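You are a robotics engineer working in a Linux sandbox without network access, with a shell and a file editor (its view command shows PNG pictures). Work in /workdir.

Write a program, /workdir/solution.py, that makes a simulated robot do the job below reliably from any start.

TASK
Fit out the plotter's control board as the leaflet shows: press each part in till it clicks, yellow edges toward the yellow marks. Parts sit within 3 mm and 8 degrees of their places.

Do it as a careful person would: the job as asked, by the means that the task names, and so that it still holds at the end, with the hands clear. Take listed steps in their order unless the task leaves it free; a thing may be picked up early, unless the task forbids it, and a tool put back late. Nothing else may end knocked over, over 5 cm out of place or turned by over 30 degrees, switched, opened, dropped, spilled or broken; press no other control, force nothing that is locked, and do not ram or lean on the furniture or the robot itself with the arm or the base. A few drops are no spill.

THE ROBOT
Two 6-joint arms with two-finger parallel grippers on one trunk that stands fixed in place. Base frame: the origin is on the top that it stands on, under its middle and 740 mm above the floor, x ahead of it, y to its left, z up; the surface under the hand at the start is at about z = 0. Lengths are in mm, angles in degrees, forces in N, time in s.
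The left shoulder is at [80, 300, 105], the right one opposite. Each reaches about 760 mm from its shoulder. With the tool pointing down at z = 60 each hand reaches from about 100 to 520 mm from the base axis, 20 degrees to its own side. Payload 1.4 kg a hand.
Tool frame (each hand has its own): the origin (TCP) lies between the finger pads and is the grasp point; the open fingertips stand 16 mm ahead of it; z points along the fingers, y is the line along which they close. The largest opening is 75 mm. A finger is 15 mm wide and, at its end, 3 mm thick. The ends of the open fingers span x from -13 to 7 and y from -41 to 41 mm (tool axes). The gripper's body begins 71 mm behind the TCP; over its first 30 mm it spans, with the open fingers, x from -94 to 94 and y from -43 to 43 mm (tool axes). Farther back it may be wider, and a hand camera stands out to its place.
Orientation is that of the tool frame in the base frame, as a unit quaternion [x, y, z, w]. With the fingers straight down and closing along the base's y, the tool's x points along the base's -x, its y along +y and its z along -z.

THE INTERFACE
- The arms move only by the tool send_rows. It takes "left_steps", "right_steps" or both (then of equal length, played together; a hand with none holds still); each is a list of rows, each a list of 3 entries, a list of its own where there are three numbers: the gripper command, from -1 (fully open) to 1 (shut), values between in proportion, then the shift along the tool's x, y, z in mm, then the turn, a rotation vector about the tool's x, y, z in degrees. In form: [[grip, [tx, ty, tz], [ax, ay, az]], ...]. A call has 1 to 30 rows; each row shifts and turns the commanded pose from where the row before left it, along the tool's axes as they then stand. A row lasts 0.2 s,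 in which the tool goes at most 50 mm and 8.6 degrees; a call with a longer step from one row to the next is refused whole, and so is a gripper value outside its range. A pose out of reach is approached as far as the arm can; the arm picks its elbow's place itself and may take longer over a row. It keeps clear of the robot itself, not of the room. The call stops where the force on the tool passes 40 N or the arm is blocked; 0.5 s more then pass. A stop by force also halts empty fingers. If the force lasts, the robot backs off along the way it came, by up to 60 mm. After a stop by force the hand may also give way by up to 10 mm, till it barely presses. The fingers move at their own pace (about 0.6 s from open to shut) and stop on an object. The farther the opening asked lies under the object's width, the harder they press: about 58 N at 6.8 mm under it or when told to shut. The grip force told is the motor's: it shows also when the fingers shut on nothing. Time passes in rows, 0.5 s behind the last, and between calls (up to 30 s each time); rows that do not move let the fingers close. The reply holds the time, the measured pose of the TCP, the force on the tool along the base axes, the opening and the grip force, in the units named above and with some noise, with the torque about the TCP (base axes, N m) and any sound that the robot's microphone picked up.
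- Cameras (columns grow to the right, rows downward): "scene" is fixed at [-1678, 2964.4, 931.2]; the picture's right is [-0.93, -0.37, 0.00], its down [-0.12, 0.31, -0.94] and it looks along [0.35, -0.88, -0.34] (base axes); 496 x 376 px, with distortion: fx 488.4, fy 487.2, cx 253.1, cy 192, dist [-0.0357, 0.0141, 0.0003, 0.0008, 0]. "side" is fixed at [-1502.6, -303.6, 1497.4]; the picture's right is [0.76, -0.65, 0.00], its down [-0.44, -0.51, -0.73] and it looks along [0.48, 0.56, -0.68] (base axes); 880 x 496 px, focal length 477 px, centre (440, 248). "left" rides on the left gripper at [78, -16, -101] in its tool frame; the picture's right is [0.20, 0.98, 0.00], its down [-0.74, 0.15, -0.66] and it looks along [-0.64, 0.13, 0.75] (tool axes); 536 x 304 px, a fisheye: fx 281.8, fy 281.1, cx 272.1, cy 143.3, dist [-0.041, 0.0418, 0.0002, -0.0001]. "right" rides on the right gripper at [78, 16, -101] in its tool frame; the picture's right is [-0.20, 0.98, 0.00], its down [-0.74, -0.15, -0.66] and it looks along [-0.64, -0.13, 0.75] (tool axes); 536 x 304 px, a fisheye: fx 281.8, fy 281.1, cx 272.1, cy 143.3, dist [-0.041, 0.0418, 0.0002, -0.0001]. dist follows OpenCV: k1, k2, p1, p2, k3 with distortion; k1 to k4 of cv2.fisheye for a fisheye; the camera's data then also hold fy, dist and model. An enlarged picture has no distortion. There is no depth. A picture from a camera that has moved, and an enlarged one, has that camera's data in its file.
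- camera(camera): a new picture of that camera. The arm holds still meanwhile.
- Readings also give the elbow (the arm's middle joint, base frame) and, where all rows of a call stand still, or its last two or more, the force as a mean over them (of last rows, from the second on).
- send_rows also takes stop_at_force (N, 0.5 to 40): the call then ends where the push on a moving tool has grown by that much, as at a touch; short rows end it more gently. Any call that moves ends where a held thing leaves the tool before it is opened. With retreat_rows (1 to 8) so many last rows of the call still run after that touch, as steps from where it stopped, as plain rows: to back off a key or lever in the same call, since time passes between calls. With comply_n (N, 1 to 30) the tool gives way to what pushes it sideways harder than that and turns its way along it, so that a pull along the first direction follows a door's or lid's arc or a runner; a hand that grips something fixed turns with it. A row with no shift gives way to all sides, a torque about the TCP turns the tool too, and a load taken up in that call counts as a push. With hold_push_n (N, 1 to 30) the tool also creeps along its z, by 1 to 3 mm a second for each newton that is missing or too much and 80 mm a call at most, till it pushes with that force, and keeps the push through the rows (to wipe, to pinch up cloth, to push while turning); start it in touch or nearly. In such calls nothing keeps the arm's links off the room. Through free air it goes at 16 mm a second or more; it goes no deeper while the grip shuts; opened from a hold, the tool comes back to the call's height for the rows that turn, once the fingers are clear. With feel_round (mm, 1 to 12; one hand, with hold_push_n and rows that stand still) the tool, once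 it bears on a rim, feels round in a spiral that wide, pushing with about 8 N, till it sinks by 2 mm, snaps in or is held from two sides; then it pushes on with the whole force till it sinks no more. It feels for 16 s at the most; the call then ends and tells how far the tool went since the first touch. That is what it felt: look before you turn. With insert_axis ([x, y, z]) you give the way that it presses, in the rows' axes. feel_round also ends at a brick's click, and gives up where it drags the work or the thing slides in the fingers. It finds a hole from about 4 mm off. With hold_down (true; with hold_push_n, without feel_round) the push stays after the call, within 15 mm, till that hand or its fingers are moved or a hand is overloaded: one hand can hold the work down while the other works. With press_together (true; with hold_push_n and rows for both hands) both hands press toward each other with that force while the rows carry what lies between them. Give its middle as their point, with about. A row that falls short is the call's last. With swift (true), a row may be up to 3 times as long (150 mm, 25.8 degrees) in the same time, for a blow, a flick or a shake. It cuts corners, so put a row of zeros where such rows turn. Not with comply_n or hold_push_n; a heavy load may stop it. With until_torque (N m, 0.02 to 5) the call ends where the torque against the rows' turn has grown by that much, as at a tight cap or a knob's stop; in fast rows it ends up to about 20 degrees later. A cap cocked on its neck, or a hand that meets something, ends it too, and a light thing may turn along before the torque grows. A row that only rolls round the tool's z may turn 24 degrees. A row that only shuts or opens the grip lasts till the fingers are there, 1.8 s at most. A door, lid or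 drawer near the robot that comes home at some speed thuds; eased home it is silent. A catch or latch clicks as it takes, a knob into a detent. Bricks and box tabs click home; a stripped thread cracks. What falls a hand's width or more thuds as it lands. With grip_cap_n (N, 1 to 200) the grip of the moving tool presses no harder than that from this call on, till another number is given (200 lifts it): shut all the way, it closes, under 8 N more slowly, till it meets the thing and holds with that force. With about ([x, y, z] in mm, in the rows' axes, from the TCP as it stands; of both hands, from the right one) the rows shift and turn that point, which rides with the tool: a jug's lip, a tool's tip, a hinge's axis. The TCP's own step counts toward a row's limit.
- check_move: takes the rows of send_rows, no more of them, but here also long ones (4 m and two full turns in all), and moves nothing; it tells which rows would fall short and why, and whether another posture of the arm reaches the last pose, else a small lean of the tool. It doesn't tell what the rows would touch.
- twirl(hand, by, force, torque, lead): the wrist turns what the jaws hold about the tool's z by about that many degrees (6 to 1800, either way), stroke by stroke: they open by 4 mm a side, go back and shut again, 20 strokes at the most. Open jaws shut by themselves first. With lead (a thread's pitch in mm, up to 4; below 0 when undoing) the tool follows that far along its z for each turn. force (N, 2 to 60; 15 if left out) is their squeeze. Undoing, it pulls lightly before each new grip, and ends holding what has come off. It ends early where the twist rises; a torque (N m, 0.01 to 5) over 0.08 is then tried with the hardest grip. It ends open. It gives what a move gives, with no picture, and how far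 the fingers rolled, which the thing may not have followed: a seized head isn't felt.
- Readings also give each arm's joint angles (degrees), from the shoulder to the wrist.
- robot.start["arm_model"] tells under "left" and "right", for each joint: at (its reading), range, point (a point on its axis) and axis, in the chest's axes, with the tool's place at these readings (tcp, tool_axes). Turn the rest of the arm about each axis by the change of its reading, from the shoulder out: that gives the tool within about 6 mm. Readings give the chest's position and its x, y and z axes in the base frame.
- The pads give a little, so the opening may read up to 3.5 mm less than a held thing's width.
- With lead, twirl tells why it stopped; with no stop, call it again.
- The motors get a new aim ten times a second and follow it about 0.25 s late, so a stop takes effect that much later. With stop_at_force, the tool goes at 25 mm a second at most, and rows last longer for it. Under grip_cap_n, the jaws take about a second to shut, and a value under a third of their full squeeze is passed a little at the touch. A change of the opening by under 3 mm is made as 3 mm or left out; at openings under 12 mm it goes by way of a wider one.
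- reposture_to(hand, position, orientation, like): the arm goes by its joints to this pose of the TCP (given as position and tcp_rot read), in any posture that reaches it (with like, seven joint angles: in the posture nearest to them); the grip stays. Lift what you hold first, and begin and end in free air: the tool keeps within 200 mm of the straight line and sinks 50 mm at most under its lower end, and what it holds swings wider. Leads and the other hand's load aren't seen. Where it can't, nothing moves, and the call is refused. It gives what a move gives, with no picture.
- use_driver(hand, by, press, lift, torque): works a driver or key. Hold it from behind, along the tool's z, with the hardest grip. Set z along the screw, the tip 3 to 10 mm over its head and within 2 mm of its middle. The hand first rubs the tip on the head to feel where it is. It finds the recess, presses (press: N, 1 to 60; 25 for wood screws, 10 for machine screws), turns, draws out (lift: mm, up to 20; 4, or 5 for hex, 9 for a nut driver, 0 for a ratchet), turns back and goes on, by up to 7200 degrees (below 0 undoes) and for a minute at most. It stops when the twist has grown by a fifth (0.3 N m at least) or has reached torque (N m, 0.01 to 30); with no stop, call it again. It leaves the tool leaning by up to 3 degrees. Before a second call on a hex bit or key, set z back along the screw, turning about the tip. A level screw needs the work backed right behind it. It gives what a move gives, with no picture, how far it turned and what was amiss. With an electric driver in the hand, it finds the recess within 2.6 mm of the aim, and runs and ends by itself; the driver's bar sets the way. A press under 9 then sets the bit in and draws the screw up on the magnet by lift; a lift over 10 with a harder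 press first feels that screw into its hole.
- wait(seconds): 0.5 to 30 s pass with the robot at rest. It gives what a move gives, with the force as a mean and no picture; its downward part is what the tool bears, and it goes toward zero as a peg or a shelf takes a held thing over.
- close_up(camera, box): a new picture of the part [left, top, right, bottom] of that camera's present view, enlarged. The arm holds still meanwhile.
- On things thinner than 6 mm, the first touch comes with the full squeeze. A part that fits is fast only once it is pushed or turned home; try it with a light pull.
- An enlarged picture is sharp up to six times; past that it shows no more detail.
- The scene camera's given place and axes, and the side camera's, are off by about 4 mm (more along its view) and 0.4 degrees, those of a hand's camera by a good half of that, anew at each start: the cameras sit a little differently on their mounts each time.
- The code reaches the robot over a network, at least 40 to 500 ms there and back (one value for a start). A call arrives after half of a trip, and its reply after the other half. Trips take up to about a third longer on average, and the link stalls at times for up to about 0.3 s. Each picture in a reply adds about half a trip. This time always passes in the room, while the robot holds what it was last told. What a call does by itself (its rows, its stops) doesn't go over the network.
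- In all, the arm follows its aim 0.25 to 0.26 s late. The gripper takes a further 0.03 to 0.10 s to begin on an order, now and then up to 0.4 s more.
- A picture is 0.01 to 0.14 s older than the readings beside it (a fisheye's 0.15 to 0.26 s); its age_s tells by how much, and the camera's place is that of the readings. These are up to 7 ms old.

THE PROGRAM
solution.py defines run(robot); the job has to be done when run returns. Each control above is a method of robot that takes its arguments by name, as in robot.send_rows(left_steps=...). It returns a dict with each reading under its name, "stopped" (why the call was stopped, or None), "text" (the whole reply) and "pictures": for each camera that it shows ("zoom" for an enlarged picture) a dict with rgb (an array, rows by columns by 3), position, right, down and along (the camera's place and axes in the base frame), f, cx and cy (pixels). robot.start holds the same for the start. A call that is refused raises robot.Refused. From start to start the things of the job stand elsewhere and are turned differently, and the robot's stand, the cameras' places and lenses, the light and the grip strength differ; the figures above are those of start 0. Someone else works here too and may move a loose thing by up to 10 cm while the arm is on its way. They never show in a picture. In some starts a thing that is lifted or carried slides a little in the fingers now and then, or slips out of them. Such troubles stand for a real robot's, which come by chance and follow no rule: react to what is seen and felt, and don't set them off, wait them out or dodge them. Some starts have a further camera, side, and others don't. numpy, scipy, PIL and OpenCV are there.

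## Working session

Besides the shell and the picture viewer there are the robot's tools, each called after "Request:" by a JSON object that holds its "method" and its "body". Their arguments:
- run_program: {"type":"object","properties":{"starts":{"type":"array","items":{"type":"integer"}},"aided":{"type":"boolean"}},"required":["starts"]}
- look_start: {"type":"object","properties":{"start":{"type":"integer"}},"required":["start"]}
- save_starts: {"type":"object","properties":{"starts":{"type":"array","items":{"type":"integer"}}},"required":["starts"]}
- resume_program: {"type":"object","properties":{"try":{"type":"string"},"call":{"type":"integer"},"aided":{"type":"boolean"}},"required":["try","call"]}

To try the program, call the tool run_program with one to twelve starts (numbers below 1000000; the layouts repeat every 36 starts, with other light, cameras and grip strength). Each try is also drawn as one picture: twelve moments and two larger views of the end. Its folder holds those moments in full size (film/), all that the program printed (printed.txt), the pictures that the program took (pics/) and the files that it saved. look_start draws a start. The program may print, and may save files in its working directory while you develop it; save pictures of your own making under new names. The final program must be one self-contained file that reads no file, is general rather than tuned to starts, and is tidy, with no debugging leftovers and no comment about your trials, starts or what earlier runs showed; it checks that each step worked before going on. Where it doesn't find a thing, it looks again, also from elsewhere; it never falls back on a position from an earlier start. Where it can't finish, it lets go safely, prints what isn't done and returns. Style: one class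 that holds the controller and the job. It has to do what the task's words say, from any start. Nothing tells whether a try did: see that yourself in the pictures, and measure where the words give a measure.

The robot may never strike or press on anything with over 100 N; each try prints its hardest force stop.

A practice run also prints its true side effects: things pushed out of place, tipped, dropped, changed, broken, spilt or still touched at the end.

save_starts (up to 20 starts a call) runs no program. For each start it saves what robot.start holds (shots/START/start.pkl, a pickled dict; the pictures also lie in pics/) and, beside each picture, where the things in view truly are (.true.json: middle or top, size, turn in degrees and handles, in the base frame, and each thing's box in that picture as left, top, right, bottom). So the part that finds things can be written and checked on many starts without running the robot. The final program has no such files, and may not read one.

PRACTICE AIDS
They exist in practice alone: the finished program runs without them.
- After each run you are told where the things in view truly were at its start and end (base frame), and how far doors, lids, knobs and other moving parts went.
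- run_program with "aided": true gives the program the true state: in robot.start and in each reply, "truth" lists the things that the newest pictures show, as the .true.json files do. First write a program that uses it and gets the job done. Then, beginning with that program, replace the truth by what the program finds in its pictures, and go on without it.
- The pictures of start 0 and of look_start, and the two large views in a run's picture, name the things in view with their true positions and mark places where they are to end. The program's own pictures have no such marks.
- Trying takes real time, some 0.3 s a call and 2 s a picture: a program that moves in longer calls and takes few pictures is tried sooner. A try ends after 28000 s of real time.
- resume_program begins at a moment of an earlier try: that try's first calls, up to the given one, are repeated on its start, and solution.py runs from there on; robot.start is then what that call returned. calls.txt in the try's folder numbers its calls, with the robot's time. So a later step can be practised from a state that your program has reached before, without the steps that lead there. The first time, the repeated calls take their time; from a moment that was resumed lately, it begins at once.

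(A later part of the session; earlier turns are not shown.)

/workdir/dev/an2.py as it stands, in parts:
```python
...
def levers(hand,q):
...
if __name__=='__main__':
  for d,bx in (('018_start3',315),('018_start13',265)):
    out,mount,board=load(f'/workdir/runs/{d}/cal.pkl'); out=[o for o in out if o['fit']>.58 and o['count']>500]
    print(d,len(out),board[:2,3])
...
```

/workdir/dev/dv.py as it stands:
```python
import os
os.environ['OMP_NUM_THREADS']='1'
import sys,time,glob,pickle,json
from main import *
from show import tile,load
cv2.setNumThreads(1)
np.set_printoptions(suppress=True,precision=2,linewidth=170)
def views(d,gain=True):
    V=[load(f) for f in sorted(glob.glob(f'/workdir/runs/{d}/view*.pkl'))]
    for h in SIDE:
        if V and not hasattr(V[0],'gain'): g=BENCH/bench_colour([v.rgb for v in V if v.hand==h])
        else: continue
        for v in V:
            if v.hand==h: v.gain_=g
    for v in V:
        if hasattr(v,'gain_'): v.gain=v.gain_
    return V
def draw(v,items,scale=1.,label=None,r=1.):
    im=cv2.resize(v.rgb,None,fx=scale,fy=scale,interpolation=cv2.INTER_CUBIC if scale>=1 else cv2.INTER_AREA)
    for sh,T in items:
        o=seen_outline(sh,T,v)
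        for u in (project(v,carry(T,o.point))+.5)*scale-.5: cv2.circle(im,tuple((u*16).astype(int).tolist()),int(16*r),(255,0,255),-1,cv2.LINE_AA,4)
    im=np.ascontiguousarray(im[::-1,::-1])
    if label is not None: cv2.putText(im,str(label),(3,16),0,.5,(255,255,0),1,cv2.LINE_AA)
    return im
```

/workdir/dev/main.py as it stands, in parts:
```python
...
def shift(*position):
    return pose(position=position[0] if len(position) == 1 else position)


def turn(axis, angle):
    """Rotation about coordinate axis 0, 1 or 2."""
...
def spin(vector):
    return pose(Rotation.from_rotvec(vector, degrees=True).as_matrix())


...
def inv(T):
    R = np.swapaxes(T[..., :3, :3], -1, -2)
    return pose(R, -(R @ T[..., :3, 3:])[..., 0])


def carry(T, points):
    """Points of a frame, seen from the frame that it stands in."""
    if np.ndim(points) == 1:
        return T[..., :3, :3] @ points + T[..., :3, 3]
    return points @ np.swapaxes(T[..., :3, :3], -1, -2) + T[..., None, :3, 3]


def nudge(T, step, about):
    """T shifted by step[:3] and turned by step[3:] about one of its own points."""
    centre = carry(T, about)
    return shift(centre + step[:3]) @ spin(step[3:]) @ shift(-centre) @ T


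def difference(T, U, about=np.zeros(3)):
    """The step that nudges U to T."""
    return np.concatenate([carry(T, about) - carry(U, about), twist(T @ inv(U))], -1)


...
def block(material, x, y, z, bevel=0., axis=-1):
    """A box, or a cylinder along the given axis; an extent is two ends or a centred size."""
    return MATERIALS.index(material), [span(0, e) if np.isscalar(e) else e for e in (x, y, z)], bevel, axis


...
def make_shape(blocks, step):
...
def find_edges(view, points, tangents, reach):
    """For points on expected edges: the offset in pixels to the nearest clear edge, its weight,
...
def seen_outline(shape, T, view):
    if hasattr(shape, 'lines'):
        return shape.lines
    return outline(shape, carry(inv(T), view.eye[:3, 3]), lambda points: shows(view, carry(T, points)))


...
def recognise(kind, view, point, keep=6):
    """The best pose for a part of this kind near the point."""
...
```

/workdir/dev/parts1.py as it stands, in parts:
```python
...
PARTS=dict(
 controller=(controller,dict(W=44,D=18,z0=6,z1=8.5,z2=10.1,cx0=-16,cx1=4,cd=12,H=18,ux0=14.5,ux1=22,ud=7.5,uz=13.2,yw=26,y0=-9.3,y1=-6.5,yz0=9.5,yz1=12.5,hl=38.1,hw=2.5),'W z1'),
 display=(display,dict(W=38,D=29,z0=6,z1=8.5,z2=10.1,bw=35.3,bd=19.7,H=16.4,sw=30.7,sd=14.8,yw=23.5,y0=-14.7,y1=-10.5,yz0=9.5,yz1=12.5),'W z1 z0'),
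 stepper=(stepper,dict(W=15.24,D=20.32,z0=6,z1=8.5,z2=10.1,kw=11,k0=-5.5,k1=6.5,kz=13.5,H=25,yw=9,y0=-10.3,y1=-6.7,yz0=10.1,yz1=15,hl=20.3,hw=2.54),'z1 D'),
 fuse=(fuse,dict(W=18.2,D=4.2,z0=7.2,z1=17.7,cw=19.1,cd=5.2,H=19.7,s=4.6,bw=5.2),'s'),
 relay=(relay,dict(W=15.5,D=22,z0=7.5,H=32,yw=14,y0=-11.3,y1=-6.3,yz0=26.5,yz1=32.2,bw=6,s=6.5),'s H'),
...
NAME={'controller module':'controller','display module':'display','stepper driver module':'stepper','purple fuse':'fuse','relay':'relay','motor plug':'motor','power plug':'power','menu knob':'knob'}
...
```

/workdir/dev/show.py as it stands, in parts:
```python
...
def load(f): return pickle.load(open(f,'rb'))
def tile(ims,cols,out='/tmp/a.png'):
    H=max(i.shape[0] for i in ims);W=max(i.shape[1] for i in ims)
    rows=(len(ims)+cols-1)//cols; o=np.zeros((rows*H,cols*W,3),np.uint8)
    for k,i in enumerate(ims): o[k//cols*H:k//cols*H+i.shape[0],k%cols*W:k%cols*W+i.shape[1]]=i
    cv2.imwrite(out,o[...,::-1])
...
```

```bash
cd /workdir/dev && cat > an3.py <<'E'
from an2 import *
def fk(hand,q,L):
    s=SIDE[hand]; q=q.T
    upper = shift(60, 300 * s, 105) @ turn(2, -s * q[0]) @ shift(20+L[0], L[5], 0) @ turn(1, q[1])
    fore = upper @ shift(0, 0, 264+L[1]) @ turn(1, q[2] - 90)
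    wrist = fore @ shift(245+L[2], 0, 60) @ turn(1, q[3])
    return wrist @ shift(74+L[3], 0, 0) @ turn(2, s * (q[4] - 90)) @ shift(L[4],0,0) @ turn(0, -s * q[5]) @ FLANGE
for d,bx in (('018_start3',(315,30)),('018_start13',(265,80))):
    out,mount,board=load(f'/workdir/runs/{d}/cal.pkl'); out=[o for o in out if o['fit']>.58 and o['count']>500]
    D={h:{k:np.array([o[k] for o in out if o['h']==h]) for k in ('read','cmd','eye','kind','prev')} for h in SIDE}
    for use in ('','g','gB','gT','gBT','gL','gBTL','gbBTLS','gbBTLSm'):
      print(d,use)
      for h in SIDE:
        dd=D[h]
        def res(p,full=False):
            q=dd['read']+p[:6]
            if 'g' in use: q[:,1:4]+=p[6:9]*levers(h,q)
            if 'b' in use: q+=p[9:15]*np.clip((dd['read']-dd['cmd'])/np.array([.2,.6,.3,.2,.35,.45]),-1,1)
            Bs=shift(60,300*SIDE[h],105); Bs=Bs@shift(p[15],p[16],p[17]*('B' in use))@spin(np.r_[p[18:20],0]*('T' in use))@inv(Bs)
            m=mount[h]@shift(p[27:30])@spin(p[30:33]) if 'm' in use else mount[h]
            eye=dd['eye'].copy()
            if 'S' in use: eye[:,:3,3]*=1+p[26]/100
            seen=Bs@fk(h,q,p[20:26]*('L' in use))@m@inv(eye)
            e=difference(seen,shift(*bx,BOARD_TOP)@turn(2,-90))
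            return e if full else np.r_[(e/np.repeat([.6,.2],3)).ravel(),p[6:]*.03,p[27:]*.5]
        p=least_squares(res,np.zeros(33),loss='soft_l1').x; R=res(p,True)
        print('   rms',np.sqrt((R**2).mean(0)),p[:6],'xy',p[15:17],*[p[s] for k,s in (('g',slice(6,9)),('B',slice(17,18)),('T',slice(18,20)),('L',slice(20,26)),('S',slice(26,27)),('m',slice(27,33))) if k in use and (k!='g' or len(use)<4)])
E
python3 an3.py
```

```text
018_start3 
   rms [1.36 1.3  0.9  0.23 0.34 0.2 ] [-0.78  0.11  2.12 -1.17  0.48 -3.51] xy [-9.26 -6.16]
   rms [1.3  0.89 0.77 0.2  0.2  0.22] [-0.04  0.28  1.08 -3.21  0.22  4.79] xy [-20.74  -5.23]
018_start3 g
   rms [1.18 1.22 0.81 0.19 0.35 0.19] [-0.68  0.04  0.49 -1.19  0.52 -3.4 ] xy [-8.96 -6.1 ] [0.01 0.36 0.25]
   rms [1.18 0.85 0.77 0.21 0.19 0.22] [-0.06  0.2  -0.04 -3.2   0.23  4.76] xy [-20.99  -5.25] [0.03 0.22 0.17]
018_start3 gB
   rms [0.86 0.81 0.68 0.18 0.31 0.19] [-0.7  -0.01 -3.48  1.    0.55 -3.43] xy [-9.15 -6.27] [ 0.01  0.79 -0.32] [-9.4]
   rms [0.95 0.97 0.71 0.22 0.18 0.21] [-0.03 -0.08 -0.71 -2.46  0.22  4.8 ] xy [-20.79  -5.32] [0.04 0.21 0.38] [-4.08]
018_start3 gT
   rms [1.23 1.45 0.55 0.1  0.11 0.14] [-0.03  0.36  2.25 -1.48  0.25 -2.53] xy [-6.47 -2.74] [0.02 0.01 0.54] [ 0.31 -0.82]
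   rms [1.06 0.89 0.53 0.2  0.16 0.17] [ 0.09 -0.62  0.   -3.2  -0.12  5.11] xy [-18.95  -6.2 ] [0.03 0.23 0.15] [-0.75  0.16]
018_start3 gBT
   rms [0.85 0.9  0.46 0.09 0.11 0.14] [-0.09  0.31 -1.2   0.67  0.3  -2.61] xy [-6.81 -3.04] [0.02 0.32 0.01] [-9.43] [ 0.26 -0.8 ]
   rms [0.9  0.92 0.49 0.19 0.16 0.17] [ 0.12 -0.75 -0.56 -2.53 -0.13  5.15] xy [-18.78  -6.36] [0.04 0.21 0.36] [-3.8] [-0.68  0.07]
018_start3 gL
   rms [0.97 0.86 0.67 0.19 0.37 0.18] [-0.62 -0.13 -1.83  0.35  0.53 -3.32] xy [-8.82 -5.53] [-0.    0.57  0.41] [-2.32 -0.35  2.51  5.98  0.21 -0.08]
   rms [0.85 0.87 0.73 0.22 0.15 0.22] [-0.11 -0.63  0.17 -2.82  0.18  4.72] xy [-19.45  -3.18] [0.07 0.2  0.38] [-2.63  3.29  0.33  8.25 -2.71  0.32]
018_start3 gBTL
   rms [0.82 0.73 0.34 0.08 0.11 0.14] [-0.04  0.58 -1.69  0.69  0.24 -2.54] xy [-4.68 -6.08] [-11.72] [ 0.27 -0.89] [-3.26 -1.35 -0.32 -0.48 -3.47  1.18]
   rms [0.87 0.75 0.48 0.18 0.14 0.18] [ 0.13 -0.77 -0.52 -2.19 -0.27  5.22] xy [-16.31  -0.49] [-6.13] [-0.61 -0.26] [-3.14 -1.53 -0.61  2.71 -5.22 -1.98]
018_start3 gbBTLS
   rms [0.84 0.6  0.32 0.08 0.11 0.12] [-0.07  0.68 -1.65  0.64  0.22 -2.56] xy [-4.47 -6.36] [-11.21] [ 0.27 -0.91] [-3.96 -1.27 -0.19 -0.57 -3.18  1.2 ] [-0.01]
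   rms [0.62 0.66 0.36 0.17 0.15 0.15] [ 0.1  -0.66 -0.31 -1.96 -0.32  5.25] xy [-18.78  -4.39] [-7.48] [-0.68 -0.25] [-0.73 -0.56  0.73 -0.87 -2.87 -1.83] [0.64]
018_start3 gbBTLSm
   rms [0.58 0.55 0.31 0.06 0.06 0.13] [ 0.18  0.47  1.12  0.32  0.06 -2.76] xy [ 0.97 -8.32] [-10.69] [ 0.37 -1.2 ] [-1.63 -5.24 -5.09 -0.84 -0.55  0.35] [-2.43] [ 0.09  2.03  1.59 -0.13  0.3  -0.41]
   rms [0.53 0.53 0.27 0.09 0.08 0.09] [-0.37 -0.25  0.51 -2.18 -0.39  4.98] xy [-16.46  -0.57] [-10.01] [-0.27 -0.39] [ 1.68 -2.87 -3.48 -2.74 -1.5   0.62] [-1.38] [ 0.2   1.46  1.19 -0.2  -0.07 -0.34]
018_start13 
   rms [2.08 2.69 0.62 0.22 0.21 0.17] [-0.47 -0.12  2.13 -0.65 -0.73  1.35] xy [-5.98 -0.51]
   rms [1.7  0.69 0.91 0.33 0.18 0.2 ] [-1.06  0.77  1.46 -1.05 -1.34 -0.32] xy [-12.4   -1.74]
018_start13 g
   rms [1.37 1.58 0.47 0.19 0.24 0.16] [-0.28 -0.51  2.08 -0.75 -0.69  1.56] xy [-5.26 -0.07] [0.07 0.03 1.93]
   rms [1.23 0.95 1.23 0.22 0.13 0.18] [-0.75  1.11 -1.64 -0.99 -1.14  0.01] xy [-11.99  -3.21] [-0.02  0.58  0.08]
018_start13 gB
   rms [1.05 1.44 0.53 0.15 0.17 0.16] [-0.36 -0.13 -3.43  2.4  -0.7   1.47] xy [-5.54  0.26] [0.02 0.52 0.7 ] [-14.11]
   rms [1.15 0.81 1.2  0.22 0.13 0.18] [-0.76  0.7  -3.46  1.34 -1.16  0.  ] xy [-11.92  -3.09] [0.   0.52 0.2 ] [-10.74]
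018_start13 gT
   rms [1.28 1.53 0.58 0.19 0.24 0.17] [-0.46 -0.45  1.72 -0.79 -0.58  1.35] xy [-6.14 -0.84] [0.08 0.12 1.97] [-0.23  0.05]
   rms [1.08 0.72 0.33 0.1  0.08 0.16] [-0.28  0.62  1.83 -1.32 -1.81  0.78] xy [-7.66 -5.75] [ 0.01 -0.09  0.41] [-0.7  -0.76]
018_start13 gBT
   rms [0.98 1.41 0.57 0.15 0.17 0.17] [-0.49 -0.06 -3.62  2.31 -0.63  1.32] xy [-6.2  -0.29] [0.03 0.59 0.77] [-13.84] [-0.17  0.03]
   rms [0.99 0.63 0.31 0.09 0.08 0.16] [-0.28  0.43  0.58  0.47 -1.8   0.78] xy [-7.61 -5.85] [ 0.02 -0.18  0.56] [-8.24] [-0.65 -0.79]
018_start13 gL
   rms [0.86 1.36 0.42 0.18 0.23 0.16] [-0.32  0.24 -2.28  0.83 -0.79  1.52] xy [-3.7  -0.56] [0.05 0.48 1.85] [-2.69  2.87 -2.16 13.22 -2.38  0.15]
   rms [1.12 0.64 1.27 0.12 0.13 0.18] [-0.77 -1.57  1.21 -0.33 -1.08 -0.04] xy [-10.73  -6.35] [0.12 0.21 0.57] [ 8.04 -1.42  1.08  2.5   0.88  3.17]
018_start13 gBTL
   rms [1.11 1.06 0.35 0.13 0.15 0.16] [-0.38  2.01 -4.46  1.66 -0.91  1.47] xy [-0.14 -5.93] [-20.82] [ 0.21 -0.04] [-10.41  -5.64  -5.19  -5.66  -9.15   1.18]
   rms [0.98 0.59 0.27 0.07 0.09 0.16] [-0.25 -0.02 -0.24  0.29 -1.85  0.83] xy [-4.93 -2.12] [-7.04] [-0.62 -0.89] [-2.71 -1.44  0.22  2.38 -3.81  0.31]
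018_start13 gbBTLS
   rms [0.67 0.98 0.3  0.13 0.15 0.14] [-0.34  1.84 -2.49  0.98 -1.01  1.5 ] xy [-5.74 -0.12] [-19.4] [ 0.31 -0.11] [ -9.13   0.92   1.49 -11.59  -2.43   1.5 ] [1.38]
   rms [0.73 0.45 0.2  0.07 0.09 0.11] [-0.27 -0.4  -0.31  0.59 -1.85  0.83] xy [-6.49 -5.08] [-8.51] [-0.59 -0.9 ] [ 0.08  0.32  0.9   2.29 -3.    0.42] [0.54]
018_start13 gbBTLSm
   rms [0.46 0.52 0.22 0.09 0.12 0.14] [-0.56  0.75 -1.91  1.26 -1.1   0.85] xy [-4.43 -0.14] [-15.35] [ 0.28 -0.05] [-4.42  0.96  0.26 -5.    0.56 -0.8 ] [-0.39] [ 0.1   1.45  1.19 -0.14  0.41 -0.22]
   rms [0.72 0.44 0.2  0.07 0.09 0.11] [-0.27 -0.34  0.09  0.27 -1.84  0.86] xy [-2.61  2.19] [-9.65] [-0.56 -0.91] [-0.52 -4.84 -3.78  0.81 -4.11  0.32] [-1.34] [ 0.18  1.7   1.33 -0.01  0.03 -0.02]
```

```bash
cd /workdir/dev && cat > bundle.py <<'E'
from parts1 import *
def bundle(make,P,free,obs,reaches,step=.8,sig=1.5):
    """obs: list of dict(v=view,T=pose); fits poses and the parameters"""
    P=dict(P); P0=dict(P)
    for reach in reaches:
        sh=make_shape(make(P),step); dl=[]
        for k in free:
            b=make({**P,k:P[k]+.01}); e=np.array([x[1] for x in b],float); dl.append(((e[...,0]-sh.low)/.01,(e[...,1]-sh.high)/.01))
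        H=np.eye(len(free))/sig**2; g=np.array([P0[k]-P[k] for k in free])/sig**2; keep=[]
        for o in obs:
            v,T=o['v'],o['T']; L=seen_outline(sh,T,v)
            if len(L.index)<20: continue
            pts=carry(T,L.point); off,st,rate_=find_edges(v,pts,L.tangent@T[:3,:3].T,reach)
            J=np.c_[rate_,np.radians(np.cross(pts-carry(T,sh.centre),rate_))]
            b=sh.edges.block[L.index]; fr=np.clip((L.point-sh.low[b])/(sh.high[b]-sh.low[b]+1e-9),0,1); fr=np.where(fr<.04,0,np.where(fr>.96,1,fr))
            K=np.stack([((lo[b]*(1-fr)+hi[b]*fr)*(rate_@T[:3,:3])).sum(1) for lo,hi in dl],1)
            w=st*np.where(L.inner==L.outer,.4,1)/(1+(off/(.5*reach))**2)**2/reach**2
            A=(J.T*w)@J+np.diag([1e-2]*3+[1e-3]*3); B=(J.T*w)@K; Ai=np.linalg.inv(A); a=(J.T*w)@off
            H+=(K.T*w)@K-B.T@Ai@B; g+=(K.T*w)@off-B.T@Ai@a; keep.append((o,Ai,B,a)); o['fit']=np.mean(st*np.exp(-.5*(off/1.5)**2))
        d=np.linalg.solve(H,g)
        for k,x in zip(free,d): P[k]+=x
        for o,Ai,B,a in keep: o['T']=nudge(o['T'],Ai@(a-B@d),sh.centre)
    return P,np.sqrt(np.diag(np.linalg.inv(H)))
if __name__=='__main__':
    L=load('labels.pkl'); PP={k:PARTS[k][1] for k in PARTS}
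    for k in sys.argv[1:] or PARTS:
        make,P,fixed=PARTS[k]
        obs=[dict(v=load(f"{x['d']}/view{x['n']:03d}.pkl"),T=x['r'].T,x=x) for x in L if x['k']==k and x['r'].fit>(.42 if k=='controller' else .55) and x['r'].colour>0]
        free=[p for p in P if p not in fixed.split()]
        P,sd=bundle(make,P,free,obs,(10,8,8,6,6,4,4,3,3,2,2,2)); PP[k]=P
        print(k,len(obs),' '.join(f'{p}={P[p]:.2f}'+('?' if s>.25 else '') for p,s in zip(free,sd))); sh=make_shape(make(P),.8)
        print('  fit',np.array([o.get('fit',0) for o in obs]))
        print('  ratio %',np.array([100*((o['v'].eye[2,3]-carry(o['T'],sh.centre)[2])/(o['v'].eye[2,3]-o['x']['t']['centre'][2])-1) for o in obs]).round(1))
    pickle.dump(PP,open('P.pkl','wb'))
E
cat > label.py <<'E'
from parts1 import *
out=[]; old=load('labels.pkl')
for d in sorted(glob.glob('/workdir/runs/016_*')):
    e=[x['err'] for x in old if x['d']==d and x['r'].score>.8]
    for v in views(os.path.basename(d)):
        if v.tag in('far','near'):
            k=NAME[v.thing['name']]; p=np.array(v.thing['centre']); t=time.time()
            r=max((recognise(k,v,p+np.median(e,0)*(1,1,0)+o,4) for o in ([5,0,0],[-3,5,0],[-3,-5,0])),key=lambda r:r.score)
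            sh=part_shape(k); c=carry(r.T,sh.centre)
            out.append(dict(d=d,n=v.n,k=k,r=r,tag=v.tag,err=c-p,t=v.thing,dt=time.time()-t))
pickle.dump(out,open('labels.pkl','wb'))
for k in PARTS:
    o=[x for x in out if x['k']==k]; print(k); print(' fit',np.array([x['r'].fit for x in o])); print(' col',np.array([x['r'].colour for x in o]))
E
python3 bundle.py >/dev/null; python3 label.py; python3 bundle.py
```

```text
controller
 fit [0.6  0.51 0.43 0.61 0.5  0.29 0.86 0.59 0.3  0.6  0.43]
 col [ 0.4   0.22 -0.25 -0.36  0.12  0.19  0.19  0.39 -0.18  0.5   0.09]
display
 fit [0.86 0.84 0.84 0.67 0.92 0.78 0.6  0.   0.78 0.83 0.87 0.88]
 col [0.7  0.91 0.92 0.77 0.62 0.89 0.44 0.   0.89 0.85 0.55 0.86]
stepper
 fit [0.72 0.83 0.63 0.76 0.75 0.84 0.46 0.45 0.78 0.56 0.81 0.75 0.73 0.72 0.8  0.73 0.71 0.68 0.   0.01 0.7  0.81 0.68 0.75 0.63 0.71 0.54 0.8  0.55 0.47 0.75 0.7  0.68]
 col [ 0.67  0.64  0.61  0.5   0.7   0.76  0.26 -0.14  0.71  0.56  0.57 -0.16  0.75  0.45  0.73  0.77  0.69  0.73  0.    0.    0.47 -0.62  0.71  0.71 -0.45 -0.45  0.22 -0.5
  0.55  0.5   0.19  0.55  0.78]
fuse
 fit [0.81 0.51 0.9  0.   0.8 ]
 col [0.99 0.91 0.96 0.   0.84]
relay
 fit [0.6  0.61 0.53 0.7  0.52 0.65 0.76 0.71 0.46 0.61 0.61]
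 col [0.79 0.87 0.6  0.38 0.82 0.02 0.79 0.46 0.86 0.46 0.58]
motor
 fit [0.59 0.87 0.68 0.89 0.79 0.6  0.74 0.91 0.77 0.55 0.78 0.71 0.86 0.68 0.68 0.76 0.82 0.95 0.9  0.79 0.81 0.43 0.84 0.79 0.51 0.71 0.8  0.71 0.77 0.79 0.76 0.83]
 col [0.76 0.89 0.88 0.96 0.8  0.84 0.9  0.91 0.91 0.57 0.62 0.71 0.8  0.7  0.53 0.83 0.8  0.89 0.87 0.89 0.74 0.18 0.91 0.92 0.74 0.68 0.59 0.79 0.88 0.89 0.93 0.92]
power
 fit [0.83 0.83 0.78 0.78 0.9  0.65 0.72]
 col [0.31 0.84 0.03 0.93 0.73 0.49 0.89]
knob
 fit [0.7  0.73 0.74 0.58 0.78 0.69 0.7  0.75 0.67 0.62]
 col [-0.14  0.66  0.55  0.93  0.86 -0.18  0.26  0.34  0.59  0.54]
controller 7 D=18.92? z0=6.45? z2=10.22 cx0=-16.15 cx1=4.28? cd=12.05 H=19.70 ux0=14.49? ux1=21.74? ud=6.44? uz=12.39? yw=26.50? y0=-9.72 y1=-6.51 yz0=10.77 yz1=12.09 hl=37.56? hw=2.62?
  fit [0.57 0.47 0.48 0.94 0.54 0.61 0.44]
  ratio % [ 5.8 10.2  8.1 -2.6  7.2  6.2 14.6]
display 11 D=29.05 z2=8.48 bw=35.35 bd=19.67 H=15.69 sw=30.72 sd=14.89 yw=23.68 y0=-14.68 y1=-9.97 yz0=8.10 yz1=11.17
  fit [0.79 0.74 0.79 0.53 0.89 0.73 0.45 0.76 0.73 0.84 0.81]
  ratio % [ 1.4  3.9  2.9 -8.4  1.   1.6 -1.9  0.4  2.2  1.1  3.6]
stepper 22 W=15.27 z0=6.29 z2=10.21 kw=10.81 k0=-4.55 k1=7.27 kz=13.71 H=25.17 yw=8.92 y0=-10.11 y1=-5.94 yz0=10.12 yz1=14.96 hl=20.23 hw=2.71
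  fit [0.72 0.79 0.62 0.79 0.75 0.85 0.81 0.54 0.84 0.71 0.71 0.79 0.69 0.7  0.74 0.67 0.66 0.77 0.57 0.75 0.65 0.76]
  ratio % [ 2.9  1.1  4.6  3.3  2.4  3.   0.7  0.5  0.9  1.9  4.8  1.2  2.8  3.3  5.5 -0.1  4.2  1.9 -3.7  6.1 -0.4  3.3]
fuse 3 W=18.41 D=3.96 z0=6.39 z1=17.50? cw=18.71? cd=5.36? H=19.22? bw=5.41
  fit [0.86 0.91 0.82]
  ratio % [2.3 1.  1.5]
relay 8 W=15.64 D=22.11 z0=7.01 yw=15.04 y0=-11.30 y1=-6.21 yz0=25.86 yz1=32.20 bw=5.91
  fit [0.62 0.48 0.7  0.66 0.74 0.65 0.68 0.67]
  ratio % [ 6.6 -4.2  3.   2.7  4.4  5.1  4.8  4.8]
motor 29 D=12.70 z0=7.89 H=23.63 nw=19.68 nd=6.32 yw=20.33 y0=-6.80 y1=-2.65 yz0=19.60 yz1=23.69 hs=5.00 hw=3.26 hd=4.00 hy=1.97 sr=3.47 sz=14.53
  fit [0.61 0.87 0.7  0.88 0.78 0.59 0.68 0.9  0.75 0.72 0.75 0.83 0.66 0.59 0.73 0.81 0.95 0.89 0.8  0.81 0.82 0.74 0.68 0.8  0.69 0.86 0.74 0.82 0.78]
  ratio % [ 3.2  3.3  2.   1.3  4.9 -0.5  0.2  1.5  3.7  4.9  2.2  2.5  5.   3.9  5.5  0.4  1.   2.1  4.1  0.4  3.6  4.4  6.9  0.8  2.6 -0.4  2.  -0.   3.6]
power 7 W=12.62 D=13.09 z0=7.94 nw=10.24 nd=6.85 yw=10.92 y0=-6.77 y1=-2.72 yz0=19.65 yz1=23.93 hs=5.07 hw=3.12 hd=4.00 hy=1.97 sr=3.24 sz=14.90
  fit [0.78 0.81 0.82 0.77 0.87 0.71 0.71]
  ratio % [2.2 0.8 1.5 3.6 4.5 2.5 6.1]
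knob 8 H=17.57
  fit [0.74 0.74 0.58 0.79 0.71 0.77 0.67 0.6 ]
  ratio % [3.4 2.1 0.3 3.2 1.8 2.2 1.4 0.7]
```

```bash
cd /workdir/dev && cat > t7.py <<'E'
from parts1 import *
L=load('labels.pkl')
for tag in('far','near'):
    e=np.array([x['err'][2] for x in L if x['tag']==tag and x['r'].score>.95 and x['k']!='controller']); print(tag,len(e),e.mean(),np.median(e),e.std())
seen=set()
for f in glob.glob('/workdir/shots/*/pics/*.true.json')+glob.glob('/workdir/shots/*/*.true.json'):
    J=json.load(open(f)); J=J if isinstance(J,list) else J.get('things',J)
    for t in J:
        if t['name'] in NAME and t.get('foot_top_z',[0])[0]>2: seen.add((t['name'][:6],t.get('tilt'),tuple(t['foot_top_z']),tuple(t['centre'][:2])))
for x in L:
    t=x['t']
    if t['foot_top_z'][0]>2: seen.add((t['name'][:6],t.get('tilt'),tuple(t['foot_top_z']),tuple(t['centre'][:2])))
for s in sorted(seen,key=str): print(s)
ims=[]
for x in L:
    if x['t']['foot_top_z'][0]>7 and x['tag']=='near': ims.append(draw(load(f"{x['d']}/view{x['n']:03d}.pkl"),[(part_shape(x['k']),x['r'].T)],.7,x['t']['foot_top_z'],.6))
tile(ims[:8],4)
E
python3 t7.py
```

```text
far 39 -5.808085943463291 -5.008264689731218 3.795024029660405
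near 27 -4.738946921525453 -5.3471801024041525 2.5017667847404637
('contro', 0, (10.0, 28.0), (225.0, 332.0))
('contro', 0, (10.0, 29.0), (404.0, 102.0))
('contro', 0, (11.0, 29.0), (377.0, -157.0))
('contro', 0, (5.0, 23.0), (245.0, 208.0))
('contro', 0, (5.0, 23.0), (376.0, 207.0))
('contro', 2, (10.0, 29.0), (395.0, 66.0))
('displa', 0, (11.0, 27.0), (249.0, 68.0))
('displa', 0, (11.0, 27.0), (400.0, 138.0))
('displa', 0, (11.0, 27.0), (405.0, 40.0))
('displa', 4, (8.0, 27.0), (384.0, -92.0))
('displa', 9, (5.0, 26.0), (296.0, -58.0))
('motor ', 0, (8.0, 33.0), (346.0, 42.0))
('motor ', 0, (9.0, 33.0), (282.0, -51.0))
('motor ', 0, (9.0, 33.0), (304.0, 47.0))
('motor ', 0, (9.0, 33.0), (307.0, -62.0))
('motor ', 0, (9.0, 33.0), (307.0, 69.0))
('motor ', 0, (9.0, 33.0), (310.0, 27.0))
('motor ', 0, (9.0, 33.0), (314.0, -8.0))
('motor ', 0, (9.0, 33.0), (317.0, -144.0))
('motor ', 0, (9.0, 33.0), (353.0, -168.0))
('motor ', 0, (9.0, 33.0), (393.0, -59.0))
('motor ', 2, (8.0, 33.0), (330.0, -31.0))
('motor ', 90, (5.0, 18.0), (243.0, -219.0))
('motor ', 90, (5.0, 18.0), (302.0, -355.0))
('motor ', 90, (5.0, 18.0), (363.0, -248.0))
('power ', 0, (9.0, 33.0), (341.0, -136.0))
('power ', 0, (9.0, 33.0), (342.0, -98.0))
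('power ', 90, (5.0, 18.0), (219.0, -42.0))
('power ', 90, (5.0, 18.0), (329.0, -244.0))
('power ', 90, (5.0, 18.0), (356.0, -87.0))
('purple', 87, (4.0, 11.0), (275.0, 546.0))
('purple', 87, (4.0, 11.0), (374.0, 250.0))
('relay', 0, (8.0, 40.0), (321.0, -278.0))
('relay', 101, (5.0, 27.0), (338.0, -387.0))
('relay', 90, (5.0, 21.0), (413.0, -199.0))
('relay', 97, (3.0, 27.0), (229.0, -254.0))
('steppe', 0, (11.0, 36.0), (273.0, 238.0))
('steppe', 0, (11.0, 36.0), (301.0, -53.0))
('steppe', 96, (3.0, 21.0), (232.0, 411.0))
('steppe', 96, (3.0, 21.0), (389.0, 356.0))
('steppe', 97, (3.0, 21.0), (214.0, 358.0))
('steppe', 97, (3.0, 21.0), (224.0, 221.0))
('steppe', 97, (3.0, 21.0), (264.0, 403.0))
('steppe', 97, (3.0, 21.0), (374.0, -47.0))
```

View /tmp/a.png

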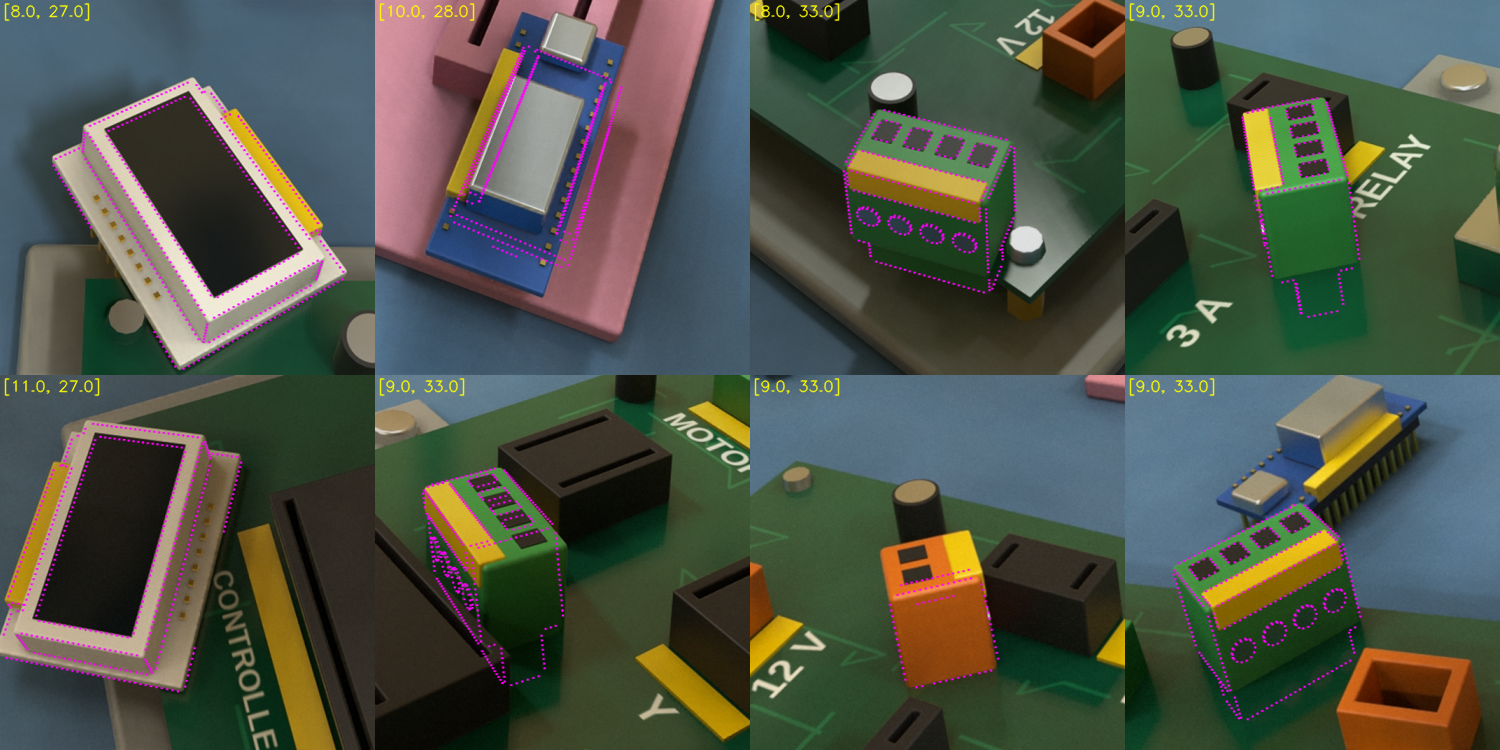

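```bash
cd /workdir/dev && cat > t7.py <<'E'
from parts1 import *
ims=[]
for d,n in ((11,16),(14,19),(18,18),(13,33),(11,33),(18,36)):
    v=load(f'/workdir/runs/016_start{d}/view{n:03d}.pkl'); im=v.rgb[::-1,::-1].astype('f4'); ims.append(np.clip((im/255)**.6*255,0,255).astype('u1'))
tile(ims,3)
E
python3 t7.py
```

```text
(no output)
```

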